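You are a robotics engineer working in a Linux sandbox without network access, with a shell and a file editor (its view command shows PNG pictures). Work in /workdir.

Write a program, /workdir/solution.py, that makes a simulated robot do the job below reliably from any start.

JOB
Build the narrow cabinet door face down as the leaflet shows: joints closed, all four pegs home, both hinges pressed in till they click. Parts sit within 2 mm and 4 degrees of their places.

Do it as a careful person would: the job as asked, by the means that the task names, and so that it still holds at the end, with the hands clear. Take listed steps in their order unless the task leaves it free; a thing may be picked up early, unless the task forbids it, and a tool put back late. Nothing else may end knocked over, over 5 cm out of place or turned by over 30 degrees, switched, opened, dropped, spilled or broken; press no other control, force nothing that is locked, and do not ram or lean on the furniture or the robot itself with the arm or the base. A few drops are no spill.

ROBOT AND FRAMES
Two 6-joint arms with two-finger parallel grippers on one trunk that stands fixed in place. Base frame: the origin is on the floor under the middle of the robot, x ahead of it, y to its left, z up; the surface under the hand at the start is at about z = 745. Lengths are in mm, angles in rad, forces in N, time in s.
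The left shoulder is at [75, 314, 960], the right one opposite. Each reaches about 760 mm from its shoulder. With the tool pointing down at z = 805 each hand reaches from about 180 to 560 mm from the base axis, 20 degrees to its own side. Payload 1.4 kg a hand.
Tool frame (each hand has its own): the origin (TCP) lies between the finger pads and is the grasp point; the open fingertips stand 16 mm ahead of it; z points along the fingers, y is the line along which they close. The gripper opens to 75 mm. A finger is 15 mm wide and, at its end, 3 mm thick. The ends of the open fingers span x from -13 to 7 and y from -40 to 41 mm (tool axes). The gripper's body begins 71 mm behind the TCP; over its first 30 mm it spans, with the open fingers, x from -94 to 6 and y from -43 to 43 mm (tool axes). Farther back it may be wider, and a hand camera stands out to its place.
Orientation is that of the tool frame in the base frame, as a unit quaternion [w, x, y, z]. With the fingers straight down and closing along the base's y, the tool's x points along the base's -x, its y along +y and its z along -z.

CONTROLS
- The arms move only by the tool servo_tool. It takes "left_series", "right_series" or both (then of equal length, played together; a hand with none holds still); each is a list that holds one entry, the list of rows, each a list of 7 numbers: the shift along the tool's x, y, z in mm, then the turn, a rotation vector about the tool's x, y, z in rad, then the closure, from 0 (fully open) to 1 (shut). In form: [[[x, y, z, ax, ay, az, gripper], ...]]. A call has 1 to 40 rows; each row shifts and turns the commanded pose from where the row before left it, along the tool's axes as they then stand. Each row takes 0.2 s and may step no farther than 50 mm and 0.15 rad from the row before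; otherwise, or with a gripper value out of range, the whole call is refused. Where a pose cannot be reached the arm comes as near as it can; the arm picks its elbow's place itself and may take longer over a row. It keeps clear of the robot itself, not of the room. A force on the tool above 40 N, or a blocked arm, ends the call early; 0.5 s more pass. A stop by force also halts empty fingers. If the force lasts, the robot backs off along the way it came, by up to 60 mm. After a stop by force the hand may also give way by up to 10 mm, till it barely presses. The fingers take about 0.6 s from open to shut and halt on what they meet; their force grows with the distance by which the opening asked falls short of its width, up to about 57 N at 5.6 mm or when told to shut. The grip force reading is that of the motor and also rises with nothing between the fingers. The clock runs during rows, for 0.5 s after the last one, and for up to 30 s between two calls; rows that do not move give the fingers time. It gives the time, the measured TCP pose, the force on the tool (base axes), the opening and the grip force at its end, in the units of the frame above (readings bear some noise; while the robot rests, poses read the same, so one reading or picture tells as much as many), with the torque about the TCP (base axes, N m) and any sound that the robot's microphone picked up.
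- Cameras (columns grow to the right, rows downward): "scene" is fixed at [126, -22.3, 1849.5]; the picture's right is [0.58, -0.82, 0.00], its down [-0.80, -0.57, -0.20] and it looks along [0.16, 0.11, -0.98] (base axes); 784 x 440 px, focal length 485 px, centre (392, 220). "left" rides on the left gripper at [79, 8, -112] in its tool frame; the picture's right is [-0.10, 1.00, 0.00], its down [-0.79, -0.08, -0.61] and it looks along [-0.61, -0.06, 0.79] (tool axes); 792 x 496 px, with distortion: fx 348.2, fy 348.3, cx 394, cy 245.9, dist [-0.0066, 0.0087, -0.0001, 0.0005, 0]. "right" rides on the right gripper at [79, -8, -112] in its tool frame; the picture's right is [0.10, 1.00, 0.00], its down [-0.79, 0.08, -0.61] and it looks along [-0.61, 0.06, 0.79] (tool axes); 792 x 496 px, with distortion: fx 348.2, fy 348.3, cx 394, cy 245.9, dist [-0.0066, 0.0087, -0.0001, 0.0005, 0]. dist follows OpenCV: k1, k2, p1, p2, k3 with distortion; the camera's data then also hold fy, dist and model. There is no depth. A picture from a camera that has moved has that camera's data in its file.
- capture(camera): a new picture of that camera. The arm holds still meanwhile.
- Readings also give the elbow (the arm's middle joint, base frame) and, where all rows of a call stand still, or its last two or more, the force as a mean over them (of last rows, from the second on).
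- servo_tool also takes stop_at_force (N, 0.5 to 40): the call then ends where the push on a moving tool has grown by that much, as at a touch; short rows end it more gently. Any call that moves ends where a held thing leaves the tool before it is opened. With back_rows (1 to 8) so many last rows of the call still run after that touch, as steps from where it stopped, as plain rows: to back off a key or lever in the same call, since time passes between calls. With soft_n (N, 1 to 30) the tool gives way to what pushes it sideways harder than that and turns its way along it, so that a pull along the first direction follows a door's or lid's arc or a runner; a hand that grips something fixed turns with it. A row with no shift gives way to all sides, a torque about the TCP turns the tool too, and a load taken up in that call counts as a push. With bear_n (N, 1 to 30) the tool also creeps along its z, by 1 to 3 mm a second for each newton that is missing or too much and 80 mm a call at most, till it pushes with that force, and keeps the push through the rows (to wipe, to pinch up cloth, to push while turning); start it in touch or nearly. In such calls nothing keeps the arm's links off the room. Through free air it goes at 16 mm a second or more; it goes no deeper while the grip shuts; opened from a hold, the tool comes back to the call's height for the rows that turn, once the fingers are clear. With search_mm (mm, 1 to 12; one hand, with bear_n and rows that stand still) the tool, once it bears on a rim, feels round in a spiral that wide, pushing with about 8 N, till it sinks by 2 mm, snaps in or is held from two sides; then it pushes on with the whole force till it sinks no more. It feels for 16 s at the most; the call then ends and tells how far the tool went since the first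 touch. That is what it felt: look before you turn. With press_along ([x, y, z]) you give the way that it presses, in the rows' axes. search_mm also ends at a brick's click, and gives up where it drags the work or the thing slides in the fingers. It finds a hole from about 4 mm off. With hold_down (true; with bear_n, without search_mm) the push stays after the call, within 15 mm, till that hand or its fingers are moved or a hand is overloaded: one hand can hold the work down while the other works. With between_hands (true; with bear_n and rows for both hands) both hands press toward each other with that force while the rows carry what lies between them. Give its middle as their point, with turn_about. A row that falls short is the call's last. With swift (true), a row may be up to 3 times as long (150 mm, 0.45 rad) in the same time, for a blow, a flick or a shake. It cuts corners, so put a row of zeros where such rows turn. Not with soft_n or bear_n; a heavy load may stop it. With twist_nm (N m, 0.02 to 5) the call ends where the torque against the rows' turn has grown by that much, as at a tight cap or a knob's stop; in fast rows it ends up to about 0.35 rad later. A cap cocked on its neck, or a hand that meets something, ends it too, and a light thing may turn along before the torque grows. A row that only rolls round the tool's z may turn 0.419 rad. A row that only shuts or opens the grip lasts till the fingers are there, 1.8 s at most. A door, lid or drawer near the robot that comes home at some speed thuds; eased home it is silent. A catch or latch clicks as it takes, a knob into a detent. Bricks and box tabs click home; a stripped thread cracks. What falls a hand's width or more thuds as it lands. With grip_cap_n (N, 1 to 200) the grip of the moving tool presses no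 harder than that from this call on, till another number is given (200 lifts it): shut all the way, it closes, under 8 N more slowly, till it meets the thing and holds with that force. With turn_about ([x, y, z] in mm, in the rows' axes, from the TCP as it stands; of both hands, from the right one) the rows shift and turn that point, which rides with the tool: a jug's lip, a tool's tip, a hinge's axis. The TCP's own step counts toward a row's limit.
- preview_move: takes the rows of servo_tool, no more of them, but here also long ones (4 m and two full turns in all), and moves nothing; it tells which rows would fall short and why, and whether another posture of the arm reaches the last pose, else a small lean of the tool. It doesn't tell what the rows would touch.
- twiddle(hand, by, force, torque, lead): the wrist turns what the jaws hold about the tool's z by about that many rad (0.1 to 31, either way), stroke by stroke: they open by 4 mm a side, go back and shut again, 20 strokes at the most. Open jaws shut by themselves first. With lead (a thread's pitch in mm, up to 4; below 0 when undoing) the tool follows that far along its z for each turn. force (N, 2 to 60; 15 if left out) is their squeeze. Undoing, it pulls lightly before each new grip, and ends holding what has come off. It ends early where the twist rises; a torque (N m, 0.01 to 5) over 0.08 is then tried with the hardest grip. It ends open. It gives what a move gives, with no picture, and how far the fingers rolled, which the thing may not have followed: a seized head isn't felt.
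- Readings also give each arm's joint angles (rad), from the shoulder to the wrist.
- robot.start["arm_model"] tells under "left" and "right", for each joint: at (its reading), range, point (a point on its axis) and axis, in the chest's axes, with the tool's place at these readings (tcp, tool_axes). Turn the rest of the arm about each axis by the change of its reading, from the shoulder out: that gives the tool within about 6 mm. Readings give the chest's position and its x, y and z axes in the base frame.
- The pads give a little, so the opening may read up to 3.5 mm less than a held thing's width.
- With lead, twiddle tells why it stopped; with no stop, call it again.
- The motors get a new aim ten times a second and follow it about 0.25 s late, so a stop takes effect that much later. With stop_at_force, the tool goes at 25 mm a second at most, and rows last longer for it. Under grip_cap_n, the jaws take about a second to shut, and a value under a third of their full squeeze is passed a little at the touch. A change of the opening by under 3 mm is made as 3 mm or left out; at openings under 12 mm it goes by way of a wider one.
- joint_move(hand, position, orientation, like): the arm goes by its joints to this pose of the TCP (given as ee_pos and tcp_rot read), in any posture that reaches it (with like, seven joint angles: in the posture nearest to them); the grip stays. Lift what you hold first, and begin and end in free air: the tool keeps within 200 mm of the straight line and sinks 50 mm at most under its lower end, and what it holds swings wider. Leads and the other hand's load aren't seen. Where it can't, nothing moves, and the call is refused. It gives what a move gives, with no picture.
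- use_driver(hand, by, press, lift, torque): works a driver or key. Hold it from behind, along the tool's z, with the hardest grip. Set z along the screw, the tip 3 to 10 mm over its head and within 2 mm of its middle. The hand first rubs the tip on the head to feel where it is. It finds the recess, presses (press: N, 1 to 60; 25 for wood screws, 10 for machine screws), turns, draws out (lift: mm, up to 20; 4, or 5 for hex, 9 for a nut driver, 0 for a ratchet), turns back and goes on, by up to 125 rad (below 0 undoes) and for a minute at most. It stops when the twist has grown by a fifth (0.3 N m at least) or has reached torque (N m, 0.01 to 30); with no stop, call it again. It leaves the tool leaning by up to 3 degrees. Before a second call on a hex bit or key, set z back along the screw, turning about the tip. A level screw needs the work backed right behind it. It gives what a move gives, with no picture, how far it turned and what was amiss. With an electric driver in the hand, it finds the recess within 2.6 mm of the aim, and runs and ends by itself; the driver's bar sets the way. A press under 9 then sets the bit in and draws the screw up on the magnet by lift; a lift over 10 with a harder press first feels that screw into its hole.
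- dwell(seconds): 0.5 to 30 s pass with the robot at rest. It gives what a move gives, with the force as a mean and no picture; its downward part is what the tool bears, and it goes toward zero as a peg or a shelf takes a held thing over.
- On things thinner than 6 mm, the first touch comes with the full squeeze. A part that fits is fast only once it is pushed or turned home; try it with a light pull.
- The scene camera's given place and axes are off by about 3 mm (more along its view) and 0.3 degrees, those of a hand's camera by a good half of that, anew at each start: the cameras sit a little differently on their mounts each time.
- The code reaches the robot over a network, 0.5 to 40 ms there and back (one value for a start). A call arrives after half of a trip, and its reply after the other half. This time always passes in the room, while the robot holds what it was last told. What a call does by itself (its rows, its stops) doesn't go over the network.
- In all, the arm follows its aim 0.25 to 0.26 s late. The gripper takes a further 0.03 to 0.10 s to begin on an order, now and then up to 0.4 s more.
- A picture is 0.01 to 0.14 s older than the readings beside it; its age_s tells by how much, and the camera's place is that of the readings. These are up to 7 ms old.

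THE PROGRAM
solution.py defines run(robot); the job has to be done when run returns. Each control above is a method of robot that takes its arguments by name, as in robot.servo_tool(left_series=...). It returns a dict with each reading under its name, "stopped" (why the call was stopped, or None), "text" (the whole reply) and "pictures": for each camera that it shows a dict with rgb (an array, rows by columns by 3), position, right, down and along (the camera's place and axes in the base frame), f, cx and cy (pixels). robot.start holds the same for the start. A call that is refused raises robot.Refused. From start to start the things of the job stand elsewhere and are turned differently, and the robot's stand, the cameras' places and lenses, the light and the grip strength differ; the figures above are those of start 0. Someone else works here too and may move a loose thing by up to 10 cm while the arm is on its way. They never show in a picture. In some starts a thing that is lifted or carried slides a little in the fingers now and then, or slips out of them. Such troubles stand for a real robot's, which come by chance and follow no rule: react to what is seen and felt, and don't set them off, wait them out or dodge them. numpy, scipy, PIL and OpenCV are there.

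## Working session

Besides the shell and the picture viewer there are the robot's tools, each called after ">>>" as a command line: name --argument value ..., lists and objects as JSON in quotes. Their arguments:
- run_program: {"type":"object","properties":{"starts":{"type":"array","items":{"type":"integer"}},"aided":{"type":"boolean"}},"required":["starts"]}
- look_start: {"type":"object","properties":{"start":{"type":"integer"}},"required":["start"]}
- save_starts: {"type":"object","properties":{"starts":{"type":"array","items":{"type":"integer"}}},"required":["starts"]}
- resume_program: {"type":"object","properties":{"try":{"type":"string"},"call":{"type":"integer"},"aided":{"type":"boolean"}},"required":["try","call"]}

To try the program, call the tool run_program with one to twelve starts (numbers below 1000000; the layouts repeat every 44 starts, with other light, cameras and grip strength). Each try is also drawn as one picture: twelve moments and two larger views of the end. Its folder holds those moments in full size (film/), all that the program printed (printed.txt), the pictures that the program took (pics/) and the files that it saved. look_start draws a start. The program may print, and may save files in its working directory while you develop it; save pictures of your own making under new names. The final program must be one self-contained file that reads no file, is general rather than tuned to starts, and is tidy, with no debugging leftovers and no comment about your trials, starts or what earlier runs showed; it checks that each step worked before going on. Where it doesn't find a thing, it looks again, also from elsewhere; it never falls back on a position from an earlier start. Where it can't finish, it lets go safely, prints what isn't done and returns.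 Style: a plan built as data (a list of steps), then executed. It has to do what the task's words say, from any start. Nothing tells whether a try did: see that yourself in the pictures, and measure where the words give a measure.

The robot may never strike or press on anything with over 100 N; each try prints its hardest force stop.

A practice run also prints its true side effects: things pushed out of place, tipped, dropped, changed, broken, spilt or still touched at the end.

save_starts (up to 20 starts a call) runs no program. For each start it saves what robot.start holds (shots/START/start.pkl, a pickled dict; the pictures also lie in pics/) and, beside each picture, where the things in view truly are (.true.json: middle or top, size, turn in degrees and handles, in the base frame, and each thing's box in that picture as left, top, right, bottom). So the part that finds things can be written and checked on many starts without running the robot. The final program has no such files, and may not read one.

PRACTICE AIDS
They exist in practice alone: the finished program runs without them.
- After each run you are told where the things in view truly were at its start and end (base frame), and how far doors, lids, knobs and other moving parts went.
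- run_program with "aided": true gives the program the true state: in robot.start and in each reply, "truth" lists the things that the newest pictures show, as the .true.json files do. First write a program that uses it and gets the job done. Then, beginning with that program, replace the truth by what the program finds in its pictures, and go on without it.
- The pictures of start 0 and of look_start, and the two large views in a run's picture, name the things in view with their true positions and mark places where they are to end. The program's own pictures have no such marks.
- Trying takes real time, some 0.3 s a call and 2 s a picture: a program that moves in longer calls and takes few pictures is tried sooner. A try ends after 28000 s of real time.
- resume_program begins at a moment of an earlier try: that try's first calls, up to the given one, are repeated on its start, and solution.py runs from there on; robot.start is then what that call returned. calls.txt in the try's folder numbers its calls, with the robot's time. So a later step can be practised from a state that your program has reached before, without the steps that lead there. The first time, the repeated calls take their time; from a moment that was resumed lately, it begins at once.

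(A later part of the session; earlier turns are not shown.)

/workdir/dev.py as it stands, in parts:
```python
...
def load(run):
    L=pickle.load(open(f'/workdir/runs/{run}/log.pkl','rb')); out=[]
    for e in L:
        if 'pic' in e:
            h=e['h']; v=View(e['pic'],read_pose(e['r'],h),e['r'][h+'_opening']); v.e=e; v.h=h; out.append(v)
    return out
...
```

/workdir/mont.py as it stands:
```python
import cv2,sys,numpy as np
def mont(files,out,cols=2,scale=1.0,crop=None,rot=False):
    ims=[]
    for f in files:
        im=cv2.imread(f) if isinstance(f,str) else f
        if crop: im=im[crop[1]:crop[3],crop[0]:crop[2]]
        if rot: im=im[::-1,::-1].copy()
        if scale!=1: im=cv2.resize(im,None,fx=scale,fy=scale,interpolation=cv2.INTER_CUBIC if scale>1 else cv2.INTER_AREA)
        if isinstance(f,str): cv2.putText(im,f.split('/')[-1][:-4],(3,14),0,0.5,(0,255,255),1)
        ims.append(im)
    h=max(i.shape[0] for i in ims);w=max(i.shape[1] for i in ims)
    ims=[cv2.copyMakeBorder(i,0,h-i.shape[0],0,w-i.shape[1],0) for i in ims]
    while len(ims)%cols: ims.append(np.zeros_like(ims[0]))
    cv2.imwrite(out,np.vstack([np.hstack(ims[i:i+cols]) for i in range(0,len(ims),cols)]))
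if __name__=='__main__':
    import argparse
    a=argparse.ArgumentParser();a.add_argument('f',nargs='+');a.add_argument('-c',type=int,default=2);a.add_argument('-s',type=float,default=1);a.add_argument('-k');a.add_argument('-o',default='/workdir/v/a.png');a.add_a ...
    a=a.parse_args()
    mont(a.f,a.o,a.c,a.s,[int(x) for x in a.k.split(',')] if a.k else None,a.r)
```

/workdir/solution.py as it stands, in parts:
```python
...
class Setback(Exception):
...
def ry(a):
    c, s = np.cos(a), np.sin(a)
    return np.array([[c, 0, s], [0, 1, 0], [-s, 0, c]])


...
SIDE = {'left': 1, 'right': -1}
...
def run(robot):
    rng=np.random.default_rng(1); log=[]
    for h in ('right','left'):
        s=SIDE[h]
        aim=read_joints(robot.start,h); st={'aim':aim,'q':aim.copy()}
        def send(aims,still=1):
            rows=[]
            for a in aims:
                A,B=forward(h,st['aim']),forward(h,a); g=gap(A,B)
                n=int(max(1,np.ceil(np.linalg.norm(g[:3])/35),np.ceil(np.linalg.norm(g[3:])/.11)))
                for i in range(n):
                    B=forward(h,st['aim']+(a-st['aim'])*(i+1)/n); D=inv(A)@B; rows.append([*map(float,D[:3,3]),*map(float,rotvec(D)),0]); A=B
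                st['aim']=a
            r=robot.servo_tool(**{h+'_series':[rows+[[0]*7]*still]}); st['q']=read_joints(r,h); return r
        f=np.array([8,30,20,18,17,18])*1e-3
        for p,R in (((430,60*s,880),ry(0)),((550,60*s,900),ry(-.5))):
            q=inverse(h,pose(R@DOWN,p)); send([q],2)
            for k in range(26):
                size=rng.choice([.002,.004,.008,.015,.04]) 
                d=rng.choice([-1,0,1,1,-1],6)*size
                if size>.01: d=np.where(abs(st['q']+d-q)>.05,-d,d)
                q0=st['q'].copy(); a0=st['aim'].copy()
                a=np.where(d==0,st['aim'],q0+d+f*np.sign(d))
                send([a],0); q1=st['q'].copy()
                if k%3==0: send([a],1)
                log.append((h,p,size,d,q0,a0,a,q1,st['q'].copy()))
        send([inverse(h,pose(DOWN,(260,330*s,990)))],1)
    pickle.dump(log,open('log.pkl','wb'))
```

>>> run_program --starts '[0,12]' --aided true

```text
start 0: the program ran to its end; ended at 136 s after 146 calls; force stops 0; side effects: none; picture: runs/009_start0/film.png
truly, at the start (base frame, mm): bored stile middle [501.0, 46.0, 763.0], turned -90.0 degrees; plain stile middle [367.0, 427.0, 763.0], turned -6.0 degrees; door rail middle [266.0, -87.0, 763.0], turned -81.0 degrees; door rail middle [310.0, -289.0, 763.0], turned 90.0 degrees; raised door panel middle [455.0, -239.0, 760.0], turned -90.0 degrees; walnut peg middle [451.0, 326.0, 772.0], turned -90.0 degrees; walnut peg middle [451.0, 281.0, 772.0], turned -90.0 degrees; walnut peg middle [501.0, 326.0, 772.0], turned -90.0 degrees; walnut peg middle [501.0, 281.0, 772.0], turned -90.0 degrees; press-in hinge middle [290.0, 304.0, 790.0], turned -90.0 degrees; press-in hinge middle [224.0, 250.0, 760.0], turned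 -89.0 degrees; door layout board middle [488.0, 46.0, 756.0], turned -90.0 degrees; cabinet door leaflet middle [651.0, 46.0, 887.0], turned -90.0 degrees
truly, at the end (base frame, mm): bored stile middle [501.0, 46.0, 763.0], turned -90.0 degrees; plain stile middle [367.0, 427.0, 763.0], turned -6.0 degrees; door rail middle [266.0, -87.0, 763.0], turned -81.0 degrees; door rail middle [310.0, -289.0, 763.0], turned 90.0 degrees; raised door panel middle [455.0, -239.0, 760.0], turned -90.0 degrees; press-in hinge middle [290.0, 304.0, 790.0], turned -90.0 degrees; press-in hinge middle [224.0, 250.0, 760.0], turned -89.0 degrees; folded orange t-shirt middle [404.0, -531.0, 774.0], turned -89.0 degrees; folded orange t-shirt middle [412.0, -528.0, 754.0], turned -91.0 degrees; door layout board middle [488.0, 46.0, 756.0], turned -90.0 degrees

start 12: the program ran to its end; ended at 132 s after 146 calls; force stops 0; side effects: none; picture: runs/009_start12/film.png
truly, at the start (base frame, mm): bored stile middle [451.0, 96.0, 763.0], turned -90.0 degrees; plain stile middle [346.0, 461.0, 763.0], turned 0.0 degrees; door rail middle [240.0, -133.0, 763.0], turned -134.0 degrees; door rail middle [218.0, -241.0, 763.0], turned -73.0 degrees; raised door panel middle [405.0, -189.0, 760.0], turned -90.0 degrees; walnut peg middle [401.0, 376.0, 772.0], turned -90.0 degrees; walnut peg middle [401.0, 331.0, 772.0], turned -90.0 degrees; walnut peg middle [451.0, 376.0, 772.0], turned -90.0 degrees; walnut peg middle [451.0, 331.0, 772.0], turned -90.0 degrees; press-in hinge middle [240.0, 354.0, 790.0], turned -90.0 degrees; press-in hinge middle [320.0, 354.0, 790.0], turned -90.0 degrees; door layout board middle [438.0, 96.0, 756.0], turned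 -90.0 degrees; cabinet door leaflet middle [601.0, 96.0, 887.0], turned -90.0 degrees
truly, at the end (base frame, mm): bored stile middle [450.0, 96.0, 763.0], turned -90.0 degrees; plain stile middle [346.0, 461.0, 763.0], turned 0.0 degrees; door rail middle [240.0, -133.0, 763.0], turned -134.0 degrees; door rail middle [218.0, -241.0, 763.0], turned -73.0 degrees; raised door panel middle [405.0, -189.0, 760.0], turned -90.0 degrees; walnut peg middle [401.0, 376.0, 772.0], turned -90.0 degrees; walnut peg middle [401.0, 331.0, 772.0], turned -90.0 degrees; walnut peg middle [451.0, 376.0, 772.0], turned -90.0 degrees; walnut peg middle [451.0, 331.0, 772.0], turned -90.0 degrees; press-in hinge middle [240.0, 354.0, 790.0], turned -90.0 degrees; press-in hinge middle [320.0, 354.0, 790.0], turned -90.0 degrees; folded orange t-shirt middle [354.0, -481.0, 774.0], turned -89.0 degrees; folded orange t-shirt middle [362.0, -478.0, 754.0], turned -91.0 degrees; door layout board middle [438.0, 96.0, 756.0], turned -90.0 degrees; cabinet door leaflet middle [609.0, 93.0, 887.0], turned -88.0 degrees
```

```bash
cd /workdir; cat > /tmp/a.py <<'E'
import pickle,numpy as np
np.set_printoptions(precision=1,suppress=True,linewidth=200)
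for s in (0,12):
    L=pickle.load(open(f'runs/009_start{s}/log.pkl','rb'))
    for h in ('right','left'):
      for px in (430,550):
        E=[e for e in L if e[0]==h and e[1][0]==px]
        if s==12 and px==550: continue
        d=np.array([e[3] for e in E])*1e3; mv=np.array([e[7]-e[4] for e in E])*1e3; lag=np.array([e[6]-e[7] for e in E])*1e3; late=np.array([e[8]-e[7] for e in E])*1e3
        print(s,h,px,'late',abs(late).max(0))
        for j in range(6):
            m=abs(mv[:,j])>1.5
            p=m&(d[:,j]>0);n=m&(d[:,j]<0)
            print('  j',j,'lag+ %.1f±%.1f lag- %.1f±%.1f'%(lag[p,j].mean(),lag[p,j].std(),lag[n,j].mean(),lag[n,j].std()),'idle moves',abs(mv[d[:,j]==0,j]).max() if (d[:,j]==0).any() else 0, ' '.join('%d>%d'%(round(a),round(b)) for a,b in sorted(zip(d[:,j],mv[:,j])) if a!=0) if s==0 and h=='right' else '')
E
python /tmp/a.py 2>&1 | grep -v Warn
```

```text
0 right 430 late [4. 5. 2. 5. 9. 9.]
  j 0 lag+ 8.9±2.6 lag- -7.1±1.6 idle moves 5.000000000000004 -40>-43 -15>-17 -15>-16 -15>-14 -8>-8 -8>-7 -8>-7 -4>-6 -2>-5 2>3 2>4 4>0 4>1 4>2 4>5 8>2 8>5 8>5 8>6 40>40 40>43
  j 1 lag+ 27.8±3.8 lag- -33.5±5.5 idle moves 9.000000000000007 -15>-3 -8>-7 -8>-4 -8>0 -4>0 -2>-5 -2>0 2>4 2>4 4>-2 4>5 4>7 4>14 8>7 8>9 8>10 15>19 40>41 40>47
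  j 2 lag+ 8.8±6.9 lag- -17.6±6.5 idle moves 8.000000000000007 -40>-47 -40>-40 -40>-36 -15>-11 -15>-8 -8>-22 -8>-14 -8>-5 -8>-1 -8>0 -4>-16 -4>-7 -4>-6 2>4 2>17 2>21 2>22 4>26 8>12 8>16 8>17 15>19 15>24
  j 3 lag+ 20.0±3.6 lag- -15.4±3.6 idle moves 12.00000000000001 -40>-38 -15>-16 -8>-14 -8>-10 -8>-5 -4>-11 -4>-9 -4>-7 -4>-5 -2>-12 -2>-3 -2>-2 2>0 8>0 8>2 8>8 8>11 15>13 15>17 40>33 40>36
  j 4 lag+ 15.6±3.6 lag- -15.9±2.8 idle moves 4.0000000000000036 -40>-37 -15>-17 -15>-13 -8>-12 -8>-10 -8>-9 -8>-6 -8>-5 -4>-10 -4>-7 -4>-4 -4>-2 -2>-7 -2>-5 -2>-4 2>9 8>7 8>10 8>14 15>16 15>17 40>35 40>39
  j 5 lag+ 16.6±3.1 lag- -17.0±3.3 idle moves 7.000000000000006 -40>-38 -15>-13 -8>-14 -8>-12 -8>-9 -8>-7 -8>-3 -4>-9 -4>-5 -2>-5 2>3 2>4 2>8 4>6 4>10 8>9 8>10 8>11 15>12 40>35 40>40
0 right 550 late [ 2. 12. 13. 19. 11. 15.]
  j 0 lag+ 8.0±2.3 lag- -6.6±2.5 idle moves 2.0000000000000018 -40>-45 -40>-44 -40>-44 -15>-14 -8>-7 -8>-5 -4>-6 -4>-5 -2>-5 -2>-2 -2>0 4>5 4>5 8>1 8>5 15>12 15>16 40>38 40>39 40>42 40>44
  j 1 lag+ 24.8±7.4 lag- -36.8±3.8 idle moves 7.000000000000006 -40>-38 -40>-36 -40>-33 -40>-31 -40>-28 -15>-2 -15>0 -8>-2 -8>-2 -8>2 -4>2 -2>-2 2>2 4>2 4>5 15>16 40>54 40>57
  j 2 lag+ 17.6±7.0 lag- -15.3±12.6 idle moves 9.000000000000007 -40>-71 -40>-46 -40>-37 -40>-28 -15>-7 -8>-31 -8>-15 -4>-6 -4>-2 -2>-5 4>-2 4>9 4>16 8>12 8>16 15>4 40>33 40>41 40>44 40>47 40>49
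  j 3 lag+ 17.4±5.6 lag- -21.6±8.5 idle moves 13.9999999999999 -40>-40 -40>-39 -40>-37 -40>-24 -40>-21 -15>-14 -4>-10 -4>-9 -4>0 2>-2 2>4 2>10 4>10 8>4 8>5 8>14 8>17 15>7 15>9 15>21 40>37 40>39
  j 4 lag+ 18.6±3.1 lag- -15.3±2.1 idle moves 6.999999999999895 -40>-44 -40>-42 -40>-38 -40>-38 -15>-16 -8>-10 -8>-10 -4>-9 -4>-7 -2>-4 2>3 4>5 8>10 15>12 15>12 15>15 40>33 40>34 40>37 40>42
  j 5 lag+ 17.2±3.8 lag- -20.2±2.4 idle moves 6.000000000000005 -40>-40 -40>-39 -40>-39 -40>-36 -40>-34 -40>-33 -15>-12 -8>-7 -8>-7 -4>-4 -2>-2 2>4 4>7 4>9 8>10 8>10 15>16 15>17 40>30 40>40 40>41
0 left 430 late [ 4.  5.  2. 10. 12.  7.]
  j 0 lag+ 5.7±2.1 lag- -7.8±1.9 idle moves 2.0000000000000018 
  j 1 lag+ 27.5±5.5 lag- -30.6±4.0 idle moves 6.000000000000005 
  j 2 lag+ 13.5±6.0 lag- -18.8±9.1 idle moves 11.00000000000001 
  j 3 lag+ 17.8±5.4 lag- -12.5±5.0 idle moves 14.000000000000012 
  j 4 lag+ 13.2±3.3 lag- -14.5±3.1 idle moves 6.999999999999895 
  j 5 lag+ 14.3±2.5 lag- -15.2±3.5 idle moves 4.0000000000000036 
0 left 550 late [2. 7. 5. 7. 9. 9.]
  j 0 lag+ 3.8±2.9 lag- -5.0±3.7 idle moves 2.0000000000000018 
  j 1 lag+ 26.9±5.0 lag- -32.5±6.7 idle moves 2.0000000000000018 
  j 2 lag+ 10.8±10.1 lag- -22.5±9.5 idle moves 2.0000000000000018 
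  j 3 lag+ 23.8±6.5 lag- -15.5±4.9 idle moves 14.000000000000012 
  j 4 lag+ 16.1±2.9 lag- -13.4±3.5 idle moves 4.0000000000000036 
  j 5 lag+ 17.7±2.9 lag- -16.4±3.5 idle moves 9.000000000000007 
12 right 430 late [ 7. 14. 14. 16.  8.  8.]
  j 0 lag+ 5.9±3.5 lag- -11.6±3.7 idle moves 4.0000000000000036 
  j 1 lag+ 17.1±6.3 lag- -36.5±8.7 idle moves 19.000000000000018 
  j 2 lag+ 17.2±10.2 lag- -3.8±13.4 idle moves 17.000000000000014 
  j 3 lag+ 30.2±16.9 lag- -14.3±10.7 idle moves 27.000000000000135 
  j 4 lag+ 17.0±2.5 lag- -16.4±2.8 idle moves 5.0000000000001155 
  j 5 lag+ 14.7±3.0 lag- -17.4±3.4 idle moves 5.000000000000004 
12 left 430 late [3. 5. 5. 7. 7. 9.]
  j 0 lag+ 6.0±2.5 lag- -6.8±2.3 idle moves 4.0000000000000036 
  j 1 lag+ 33.0±6.0 lag- -31.8±1.7 idle moves 14.000000000000012 
  j 2 lag+ 13.4±10.8 lag- -22.6±5.5 idle moves 11.00000000000001 
  j 3 lag+ 19.2±2.7 lag- -12.1±5.0 idle moves 6.000000000000005 
  j 4 lag+ 16.8±3.3 lag- -17.2±3.9 idle moves 3.0000000000001137 
  j 5 lag+ 12.8±2.9 lag- -16.6±3.3 idle moves 7.000000000000006 
```

```bash
cd /workdir; python - <<'E'
s=open('solution.py').read()
s=s.replace("for h in ('right','left'):\n        s=SIDE[h]","for h in ('right',):\n        s=SIDE[h]")
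s=s.replace("(((430,60*s,880),ry(0)),((550,60*s,900),ry(-.5)))","(((370,60*s,880),ry(0)),((371,60*s,880),ry(0)),((372,60*s,880),ry(0)))")
s=s.replace("send([a],0); q1=st['q'].copy()","n={370:2,371:5,372:12}[p[0]]; send([a0+(a-a0)*(i+1)/n for i in range(n)],2); q1=st['q'].copy()")
s=s.replace("if k%3==0: send([a],1)","if k%4==0: send([a],12)")
s=s.replace("range(26)","range(30)")
open('solution.py','w').write(s)
E
sed -i 's/009_/010_/; s/for h in (.right.,.left.)/for h in ("right",)/; s/(430,550)/(370,371,372)/; s/(0,12)/(0,)/' /tmp/a.py
```

```text
(no output)
```

>>> run_program --starts '[0]'

```text
start 0: the program ran to its end; ended at 279 s after 118 calls; force stops 0; side effects: none; picture: runs/010_start0/film.png
truly, at the start (base frame, mm): bored stile middle [501.0, 46.0, 763.0], turned -90.0 degrees; plain stile middle [367.0, 427.0, 763.0], turned -6.0 degrees; door rail middle [266.0, -87.0, 763.0], turned -81.0 degrees; door rail middle [310.0, -289.0, 763.0], turned 90.0 degrees; raised door panel middle [455.0, -239.0, 760.0], turned -90.0 degrees; walnut peg middle [451.0, 326.0, 772.0], turned -90.0 degrees; walnut peg middle [451.0, 281.0, 772.0], turned -90.0 degrees; walnut peg middle [501.0, 326.0, 772.0], turned -90.0 degrees; walnut peg middle [501.0, 281.0, 772.0], turned -90.0 degrees; press-in hinge middle [290.0, 304.0, 790.0], turned -90.0 degrees; press-in hinge middle [224.0, 250.0, 760.0], turned -89.0 degrees; door layout board middle [488.0, 46.0, 756.0], turned -90.0 degrees; cabinet door leaflet middle [651.0, 46.0, 887.0], turned -90.0 degrees
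truly, at the end (base frame, mm): bored stile middle [501.0, 46.0, 763.0], turned -90.0 degrees; plain stile middle [367.0, 427.0, 763.0], turned -6.0 degrees; door rail middle [266.0, -87.0, 763.0], turned -81.0 degrees; door rail middle [310.0, -289.0, 763.0], turned 90.0 degrees; raised door panel middle [455.0, -239.0, 760.0], turned -90.0 degrees; press-in hinge middle [290.0, 304.0, 790.0], turned -90.0 degrees; press-in hinge middle [224.0, 250.0, 760.0], turned -89.0 degrees; folded orange t-shirt middle [404.0, -531.0, 774.0], turned -89.0 degrees; folded orange t-shirt middle [412.0, -528.0, 754.0], turned -91.0 degrees
```

```bash
cd /workdir; python /tmp/a.py 2>&1 | grep -v Warn
```

```text
0 right 370 late [2. 2. 2. 1. 2. 1.]
  j 0 lag+ 7.7±2.3 lag- -6.7±2.5 idle moves 4.0000000000000036 -40>-41 -15>-20 -15>-19 -15>-18 -15>-14 -8>-9 -8>-7 -8>-7 -8>-5 -4>-6 -2>-6 2>6 2>6 4>2 4>2 4>4 4>5 4>5 8>5 8>7 8>7 8>7 40>40 40>44
  j 1 lag+ 20.9±2.4 lag- -29.3±4.7 idle moves 4.0000000000000036 -40>-50 -40>-40 -8>-14 -8>-9 -8>-4 -8>-3 -4>-2 -2>-2 -2>0 2>7 2>10 4>12 4>14 4>14 4>16 4>17 8>12 8>16 8>19 15>23 15>24 15>25 15>26
  j 2 lag+ 13.6±5.8 lag- -18.6±4.7 idle moves 10.000000000000009 -40>-47 -40>-44 -15>-18 -15>-17 -15>-7 -8>-13 -8>-9 -8>-7 -8>-4 -8>-3 -4>-12 -4>-10 -4>-4 2>4 2>9 2>11 2>12 4>4 4>7 8>5 8>10 8>26 15>22 15>30 40>47
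  j 3 lag+ 15.2±3.3 lag- -13.8±3.1 idle moves 6.999999999999895 -40>-44 -15>-23 -8>-17 -8>-12 -8>-10 -4>-11 -4>-9 -4>-9 -4>-4 -4>-2 -2>-9 -2>-5 -2>-4 2>4 8>7 8>7 8>12 8>14 8>16 15>13 15>14 15>18 15>19 40>46 40>46
  j 4 lag+ 12.1±1.3 lag- -13.3±1.8 idle moves 2.0000000000000018 -40>-42 -15>-21 -15>-21 -8>-14 -8>-13 -8>-12 -8>-11 -8>-11 -8>-7 -4>-7 -4>-7 -4>-7 -4>-7 -2>-7 -2>-7 -2>-5 2>7 8>12 8>13 8>14 15>18 15>19 15>21 15>21 40>43 40>47
  j 5 lag+ 14.4±3.1 lag- -15.2±2.0 idle moves 3.0000000000000027 -40>-43 -15>-19 -15>-17 -15>-16 -8>-14 -8>-14 -8>-13 -8>-12 -8>-10 -8>-9 -4>-6 -4>-4 -2>-2 2>1 2>4 2>11 4>0 4>2 4>5 8>10 8>14 8>15 15>19 40>42 40>45
0 right 371 late [0. 2. 2. 0. 0. 2.]
  j 0 lag+ 10.3±1.7 lag- -6.5±1.8 idle moves 2.0000000000000018 -40>-44 -40>-42 -40>-40 -8>-5 -4>-7 -4>-6 -4>-5 -4>-4 -2>-5 -2>-4 -2>-4 4>0 4>2 4>5 8>5 8>7 8>7 15>12 15>13 40>35 40>35 40>37 40>39
  j 1 lag+ 22.8±1.3 lag- -29.2±3.5 idle moves 4.0000000000000036 -40>-44 -40>-44 -40>-42 -40>-35 -15>-18 -8>-14 -8>-8 -8>-4 -4>-4 -4>-2 -2>0 2>7 4>11 4>12 4>13 15>21 40>47 40>47 40>49
  j 2 lag+ 10.8±5.0 lag- -20.9±5.0 idle moves 12.9999999999999 -40>-49 -40>-46 -40>-37 -40>-36 -40>-35 -15>-7 -15>-5 -8>-11 -8>-10 -8>-6 -4>-5 -4>-4 -4>-2 -4>0 -2>-3 4>12 4>13 8>12 8>18 8>21 40>40 40>47 40>56 40>56
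  j 3 lag+ 17.1±3.7 lag- -12.6±4.1 idle moves 4.999999999999893 -40>-47 -40>-46 -40>-40 -40>-38 -15>-28 -8>-14 -4>-12 -4>-10 -4>-9 2>2 2>2 2>6 4>0 4>7 8>7 8>11 8>12 8>17 15>10 15>12 40>37 40>38 40>43
  j 4 lag+ 11.5±1.0 lag- -12.1±1.9 idle moves 4.0000000000000036 -40>-47 -40>-44 -40>-44 -40>-44 -40>-43 -8>-16 -8>-10 -4>-11 -4>-9 -4>-7 -2>-9 2>6 4>9 4>9 4>10 8>14 8>15 15>19 15>19 15>21 15>21 40>46 40>46 40>47
  j 5 lag+ 15.8±1.9 lag- -13.9±2.3 idle moves 3.0000000000000027 -40>-48 -40>-44 -40>-44 -40>-41 -40>-40 -8>-14 -8>-14 -4>-10 -4>-7 -2>-5 2>3 4>3 4>5 4>6 4>9 8>12 8>12 15>16 15>20 40>40 40>41 40>42 40>44
0 right 372 late [2. 1. 2. 2. 2. 2.]
  j 0 lag+ 10.2±2.9 lag- -6.5±2.0 idle moves 4.0000000000000036 -40>-39 -15>-16 -15>-16 -15>-15 -8>-11 -8>-9 -8>-9 -4>-7 -4>-7 -4>-5 -4>-3 -4>-3 -2>-7 -2>-7 2>3 2>5 4>1 4>6 8>2 8>2 8>3 8>6 15>11 15>11 15>14 40>36 40>39 40>39
  j 1 lag+ 25.1±3.9 lag- -25.3±2.2 idle moves 5.000000000000004 -40>-44 -40>-43 -15>-23 -8>-15 -8>-15 -8>-14 -4>-12 -4>-7 -4>-7 -4>-7 -4>-4 -4>-1 -2>-7 -2>-7 -2>-6 2>9 4>11 8>13 8>14 8>15 8>16 15>14 15>14 15>15 15>22 15>26 40>40 40>48
  j 2 lag+ 6.4±4.6 lag- -23.0±5.3 idle moves 6.999999999999895 -15>-18 -15>-9 -15>-6 -15>-3 -15>-1 -8>-2 -8>0 -4>-9 -4>-4 -4>-2 -4>0 -2>-2 2>18 2>19 2>24 4>13 4>18 8>17 8>18 8>19 8>19 8>23 15>33 40>47 40>51 40>51 40>63
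  j 3 lag+ 20.3±4.0 lag- -8.3±3.5 idle moves 6.000000000000005 -40>-46 -15>-28 -15>-21 -8>-17 -8>-16 -8>-9 -4>-17 -4>-16 -4>-16 -4>-12 -2>-16 -2>-15 -2>-13 -2>-12 4>3 4>6 8>6 8>8 15>9 15>9 15>11 15>12 15>16 40>31 40>33 40>39 40>46
  j 4 lag+ 11.1±2.4 lag- -12.7±2.2 idle moves 4.0000000000000036 -40>-45 -40>-44 -15>-23 -15>-21 -15>-18 -15>-16 -8>-12 -4>-11 -4>-8 -4>-6 -4>-5 -2>-8 2>5 2>11 4>11 4>13 4>14 8>12 8>14 8>14 8>14 15>17 15>19 40>44 40>47
  j 5 lag+ 14.6±2.0 lag- -13.2±3.4 idle moves 5.000000000000004 -40>-47 -40>-40 -15>-26 -15>-21 -15>-16 -15>-16 -8>-14 -8>-12 -8>-11 -4>-9 -4>-5 -2>-12 -2>-10 2>6 4>5 4>11 8>9 8>9 15>20 40>43 40>44 40>45
```

```bash
cd /workdir; cat > /tmp/a.py <<'E'
import pickle,numpy as np,sys
sys.path.insert(0,'src')
from p1_geometry import *
np.set_printoptions(precision=2,suppress=True,linewidth=200)
L=pickle.load(open(f'runs/010_start0/log.pkl','rb'))
d=np.array([e[3] for e in L])*1e3; mv=np.array([e[7]-e[4] for e in L])*1e3; lag=np.array([e[6]-e[7] for e in L])*1e3; q=np.array([e[7] for e in L])
res=np.full(d.shape,np.nan)
for j in range(6):
    m=d[:,j]!=0; A=np.c_[np.sign(d[m,j]),np.ones(m.sum()),np.flatnonzero(m)/90]; c=np.linalg.lstsq(A,lag[m,j],rcond=None)[0]; res[m,j]=lag[m,j]-A@c; print(j,c,np.nanstd(res[:,j]))
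print(np.ma.corrcoef(np.ma.masked_invalid(res).T).filled(0))
import matplotlib; matplotlib.use('Agg'); import matplotlib.pyplot as plt
f,a=plt.subplots(2,6,figsize=(15,5))
for j in range(6):
    a[0,j].scatter(q[:,j]*1e3,res[:,j],c=np.sign(d[:,j]),s=12,cmap='coolwarm'); a[1,j].scatter(np.arange(len(q)),lag[:,j],c=np.sign(d[:,j]),s=12,cmap='coolwarm')
plt.tight_layout();plt.savefig('v/a.png',dpi=80)
for e in L[:14]: print(np.round(e[3]*1e3),np.round((e[6]-e[5])*1e3),np.round((e[7]-e[4])*1e3),np.round((e[8]-e[7])*1e3))
E
rm -f v/a.png; python /tmp/a.py
```

```text
0 [8.  0.4 2. ] 2.311829226208723
1 [25.49 -4.96  4.69] 3.4159887253417924
2 [15.84 -1.38 -8.57] 5.194006934410836
3 [14.55 -0.32  6.96] 3.7628255837650135
4 [12.17 -0.33 -0.66] 1.8719321084926404
5 [14.74 -0.11  1.49] 2.747780310221824
[[ 1.    0.1  -0.21  0.22  0.2   0.01]
 [ 0.1   1.   -0.6   0.58  0.45  0.05]
 [-0.21 -0.6   1.   -0.79 -0.39 -0.08]
 [ 0.22  0.58 -0.79  1.    0.22  0.1 ]
 [ 0.2   0.45 -0.39  0.22  1.    0.29]
 [ 0.01  0.05 -0.08  0.1   0.29  1.  ]]Traceback (most recent call last):
  File "/tmp/a.py", line 11, in <module>
    import matplotlib; matplotlib.use('Agg'); import matplotlib.pyplot as plt
    ^^^^^^^^^^^^^^^^^
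ModuleNotFoundError: No module named 'matplotlib'
```

```bash
cd /workdir; python - <<'E'
s=open('/tmp/a.py').read()
s=s[:s.index('import matplotlib')]+'''
for i in range(30,90): print(i,' '.join('%5.0f'%x if x==x else '    .' for x in res[i]),'|',' '.join('%4.0f'%x for x in d[i]),'|',' '.join('%4.0f'%x for x in mv[i]),'|',np.round(q[i,:4]*1e3))
'''
exec(s)
E
sed -n 5,8p runs/010_start0/calls.txt | cut -c1-400
```

```text
0 [8.  0.4 2. ] 2.311829226208723
1 [25.49 -4.96  4.69] 3.4159887253417924
2 [15.84 -1.38 -8.57] 5.194006934410836
3 [14.55 -0.32  6.96] 3.7628255837650135
4 [12.17 -0.33 -0.66] 1.8719321084926404
5 [14.74 -0.11  1.49] 2.747780310221824
[[ 1.    0.1  -0.21  0.22  0.2   0.01]
 [ 0.1   1.   -0.6   0.58  0.45  0.05]
 [-0.21 -0.6   1.   -0.79 -0.39 -0.08]
 [ 0.22  0.58 -0.79  1.    0.22  0.1 ]
 [ 0.2   0.45 -0.39  0.22  1.    0.29]
 [ 0.01  0.05 -0.08  0.1   0.29  1.  ]]
30     .    -3     0    -0     3     1 |    0   -4    4   -4   -4    4 |    2   -2   12   -9  -11    6 | [ 592.  684. 1377. 1141.]
31    -1     .     9     .     .    -3 |  -40    0  -40    0    0  -40 |  -40    2  -49    0    0  -41 | [ 552.  684. 1328. 1141.]
32     .    -6     9    -8    -2     2 |    0  -40   40  -40   40   40 |    0  -35   40  -38   47   41 | [ 552.  649. 1368. 1103.]
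33     1     .     1     1     1     2 |   -2    0   -2    2    2    2 |   -4   -3   -3    2    6    3 | [ 548.  646. 1365. 1105.]
34    -0     .     5    -8     4    -1 |    8    0    8    8   -8    8 |    7   -4   12   17  -16   12 | [ 555.  642. 1377. 1122.]
35     2     .     .     4     1     . |   15    0    0   15   15    0 |   12   -1    9   12   19    0 | [ 567.  641. 1386. 1134.]
36     2    -3     .    -3     .    -1 |   -2   -2    0    2    0   -2 |   -5    0    0    6    0   -5 | [ 562.  641. 1386. 1140.]
37    -2     .    -1    -2     1    -1 |    4    0   -4    4   -4   -4 |    5    0   -2    7   -9   -7 | [ 567.  641. 1384. 1147.]
38     4     0    -2    -0     3     0 |   40   40  -40  -40  -40  -40 |   35   47  -37  -46  -47  -44 | [ 602.  688. 1347. 1101.]
39     .     4    -1     2     .    -1 |    0   -8   -8    8    0    8 |    2  -14   -6    7    0   12 | [ 604.  675. 1340. 1108.]
40    -4    -2    -1    -2     .     . |   -8   -8    8    8    0    0 |   -5   -8   18   11    2    2 | [ 599.  667. 1358. 1119.]
41     1     2     .     1     3     . |   -2    2    0    2   -2    0 |   -4    7    3    2   -9    0 | [ 595.  674. 1361. 1121.]
42    -0     2    -3     3    -1    -1 |   40  -40  -40   40   40   40 |   39  -44  -36   38   46   44 | [ 634.  630. 1325. 1159.]
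43     3     0    -6     .    -0     0 |  -40   40   40    0  -40  -40 |  -44   47   56    5  -44  -44 | [ 590.  677. 1381. 1164.]
44     1     0     7    -7    -0     3 |  -40  -40  -40  -40  -40   40 |  -42  -42  -46  -40  -44   40 | [ 548.  635. 1335. 1124.]
45     2     .     3    -1     0     . |   -4    0   -4   -4    4    0 |   -7    0   -5  -10    9    2 | [ 541.  635. 1330. 1114.]
46     2    -2     3    -3    -1    -4 |   40   40   40   40   40  -40 |   37   49   47   43   46  -40 | [ 578.  684. 1377. 1157.]
47     2     .     5     .    -2     2 |    8    0   -8    0    8   -8 |    5    0  -11    0   15  -14 | [ 583.  686. 1368. 1157.]
48     .     2    -3     0    -1     1 |    0  -40  -40  -40  -40   40 |    2  -44  -35  -47  -43   42 | [ 585.  642. 1333. 1110.]
49     1    -0     1     .     .     . |   -4    4    4    0    0    0 |   -6   11   13   -2   -4    3 | [ 579.  653. 1346. 1108.]
50     0     1    -6     6    -0    -2 |   15  -15  -15  -15   15   15 |   13  -18   -7  -28   21   20 | [ 592.  635. 1339. 1080.]
51     3     .    -6     3    -0     4 |   40    0   40   40  -40  -40 |   35   -3   56   37  -44  -48 | [ 627.  632. 1393. 1117.]
52     .     1    -8     .    -0     1 |    0   15  -15    0   15   15 |    1   21   -5    4   21   16 | [ 628.  653. 1388. 1121.]
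53     2    -2     .     .     .     2 |    4   -4    0    0    0   -4 |    0   -4  -13    3    0  -10 | [ 628.  649. 1375. 1124.]
54     0     .    -2     4     1     3 |    4    0   -4    4    4    4 |    2   -3    0    0    9    3 | [ 630.  646. 1375. 1124.]
55    -1    -1     .     1    -1    -3 |   -4    4    0   -4   -4    4 |   -5   12   -2  -12   -7    9 | [ 625.  658. 1372. 1112.]
56     .    -6    -2    -5    -2     . |    0   -8    8    8   -8    0 |    0   -4   21   12  -10    0 | [ 625.  654. 1393. 1124.]
57    -2    -2     3     .    -0     1 |   -4    4   -4    0    4    4 |   -4   13   -4    2   10    5 | [ 621.  667. 1389. 1126.]
58    -1     .     5    -2    -0     2 |    8    0   -8   -8    8   -8 |    7    1  -10  -14   14  -14 | [ 628.  668. 1379. 1112.]
59     .     .     .     4     2     . |    0    0    0   15   15    0 |    0    0    0   10   19   -2 | [ 628.  668. 1379. 1122.]
60    -1     3    -5     .    -0     1 |   -8   -8   -8    0    8    8 |   -9  -14    0   -4   14    9 | [ 590.  654. 1360. 1122.]
61    -1     6    -6     5     4     2 |  -15   15  -15   15   15  -15 |  -16   15   -6    9   17  -21 | [ 574.  668. 1354. 1131.]
62    -1     .   -12     8    -0    -1 |   40    0   40   40  -40   40 |   39    4   63   31  -44   43 | [ 613.  672. 1417. 1162.]
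63     3     2     3     5    -3    -2 |   -2   -2   -2   -2    2    2 |   -7   -7   -2  -15   11    6 | [ 606.  665. 1415. 1147.]
64    -1     7    -9     5     .    -3 |  -15   15  -15  -15    0  -15 |  -16   14   -3  -28    0  -16 | [ 590.  679. 1412. 1119.]
65     3     2   -10     6     3     4 |   -2   -2    2   -2    2   -2 |   -7   -7   24  -16    5  -10 | [ 581.  672. 1436. 1101.]
66     2     .   -10     5     2     . |   15    0  -15   15  -15    0 |   11   -5   -1    9  -21   -2 | [ 592.  667. 1435. 1110.]
67     .     6     .     6     2     3 |    0   40   -0   40   40  -40 |    1   40   -4   33   44  -47 | [ 593.  707. 1431. 1143.]
68     1    -0     2     5    -2     1 |   -4   -4   -4   -4   -4    4 |   -7   -7   -2  -17   -6    5 | [ 586.  700. 1429. 1126.]
69    -3     5    -0    -1     0     . |   -4   -4   -4    4   -4    0 |   -3  -12    0    3   -8    3 | [ 583.  688. 1428. 1129.]
70     .     7     .     2     4     7 |    0   15   -0   15  -15  -15 |   -4   14   -2   11  -23  -26 | [ 579.  702. 1426. 1140.]
71     2     5    -6     1     2    -3 |   15  -15   15   15   15   15 |   11  -23   33   12   19   20 | [ 590.  679. 1459. 1152.]
72    -3    -1    -4     1     2     . |    2    2    2   -2   -2    0 |    3    9   18  -12   -8    1 | [ 593.  688. 1477. 1140.]
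73     1    -3     .     3    -3     . |   -4   -4    0   -4   -4    0 |   -7   -4    7  -16   -5    2 | [ 586.  684. 1484. 1122.]
74    -4    -0     4    -1     3    -3 |    4   -4    4   -4   -4   -4 |    6   -7   13  -12  -11   -5 | [ 592.  677. 1497. 1110.]
75     1    -0    -1     3    -1     1 |    4   -4    4   -4    4   -4 |    1   -7   18  -16   11   -9 | [ 593.  670. 1515. 1094.]
76    -1    -1     4    -4    -4    -5 |   -4    4   -4    4    4    4 |   -5   11   -4    6   14   11 | [ 588.  681. 1511. 1100.]
77    -3    -7    10     .    -3     . |   -4   -4   -4    0    4    0 |   -3   -1   -9    6   13    1 | [ 583.  681. 1501. 1107.]
78    -1    -2     4    -2     0    -0 |   -8    8    8    8   -8   -8 |   -9   15   17    8  -12  -12 | [ 574.  696. 1518. 1115.]
79    -1    -1     2    -1     1    -3 |   40  -40   40   40  -40   40 |   39  -43   51   39  -45   45 | [ 613.  653. 1569. 1154.]
80    -3     0     2    -3    -1    -2 |  -40  -40   40  -40   40   40 |  -39  -44   51  -46   47   44 | [ 574.  609. 1620. 1108.]
81    -2    -6     8    -3    -3    -3 |  -15   15  -15  -15  -15  -15 |  -15   26  -18  -21  -16  -16 | [ 559.  635. 1602. 1087.]
82     1     3    -2    -1    -0     1 |   -8   -8    8    8    8   -8 |  -11  -15   23    6   14  -14 | [ 548.  620. 1625. 1093.]
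83    -5     0    -4     1     .     5 |    2   -2    2   -2    0   -2 |    5   -6   19  -13    0  -12 | [ 553.  614. 1644. 1080.]
84     4     3    -1    -1     .    -2 |    8   -8   -8   -8    0   -8 |    2  -15   -2  -17    4  -11 | [ 555.  599. 1642. 1063.]
85    -1    -2    -1    -4    -1     . |   15   15  -15   15  -15    0 |   14   22   -9   16  -18   -5 | [ 569.  621. 1632. 1079.]
86     3    -1     3    -2    -0     . |    8    8    8   -8    8    0 |    3   14   19  -16   14   -2 | [ 572.  635. 1651. 1063.]
87    -0    -0     3    -9     .     1 |    8    8    8   -8    0    8 |    6   13   19   -9    2    9 | [ 578.  648. 1670. 1054.]
88     2    -3     7    -9     .    -5 |   40   40   40   40    0  -40 |   36   48   47   46    3  -40 | [ 614.  696. 1717. 1100.]
89     4    -3     4     .     2     . |    8    8    8    0    8    0 |    2   16   18    0   12   -2 | [ 616.  712. 1737. 1100.]
5 9.1 s servo_tool
6 10.4 s servo_tool
7 11.7 s servo_tool
8 14.8 s servo_tool
```

```bash
cd /workdir; ls runs/009_start12/film; rm -f v/a.png; python - <<'E'
from mont import *
import glob
f=sorted(glob.glob('runs/009_start12/film/*.png'))+sorted(glob.glob('runs/009_start12/film/*.jpg'))
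print(cv2.imread(f[0]).shape)
mont([f[i] for i in (1,2,4,5)],'v/a.png',2,0.8)
E
```

```text
00_0s.png
01_11s.png
02_22s.png
03_40s.png
04_50s.png
05_60s.png
06_71s.png
07_82s.png
08_93s.png
09_111s.png
10_123s.png
11_132s.png
(400, 640, 3)
```

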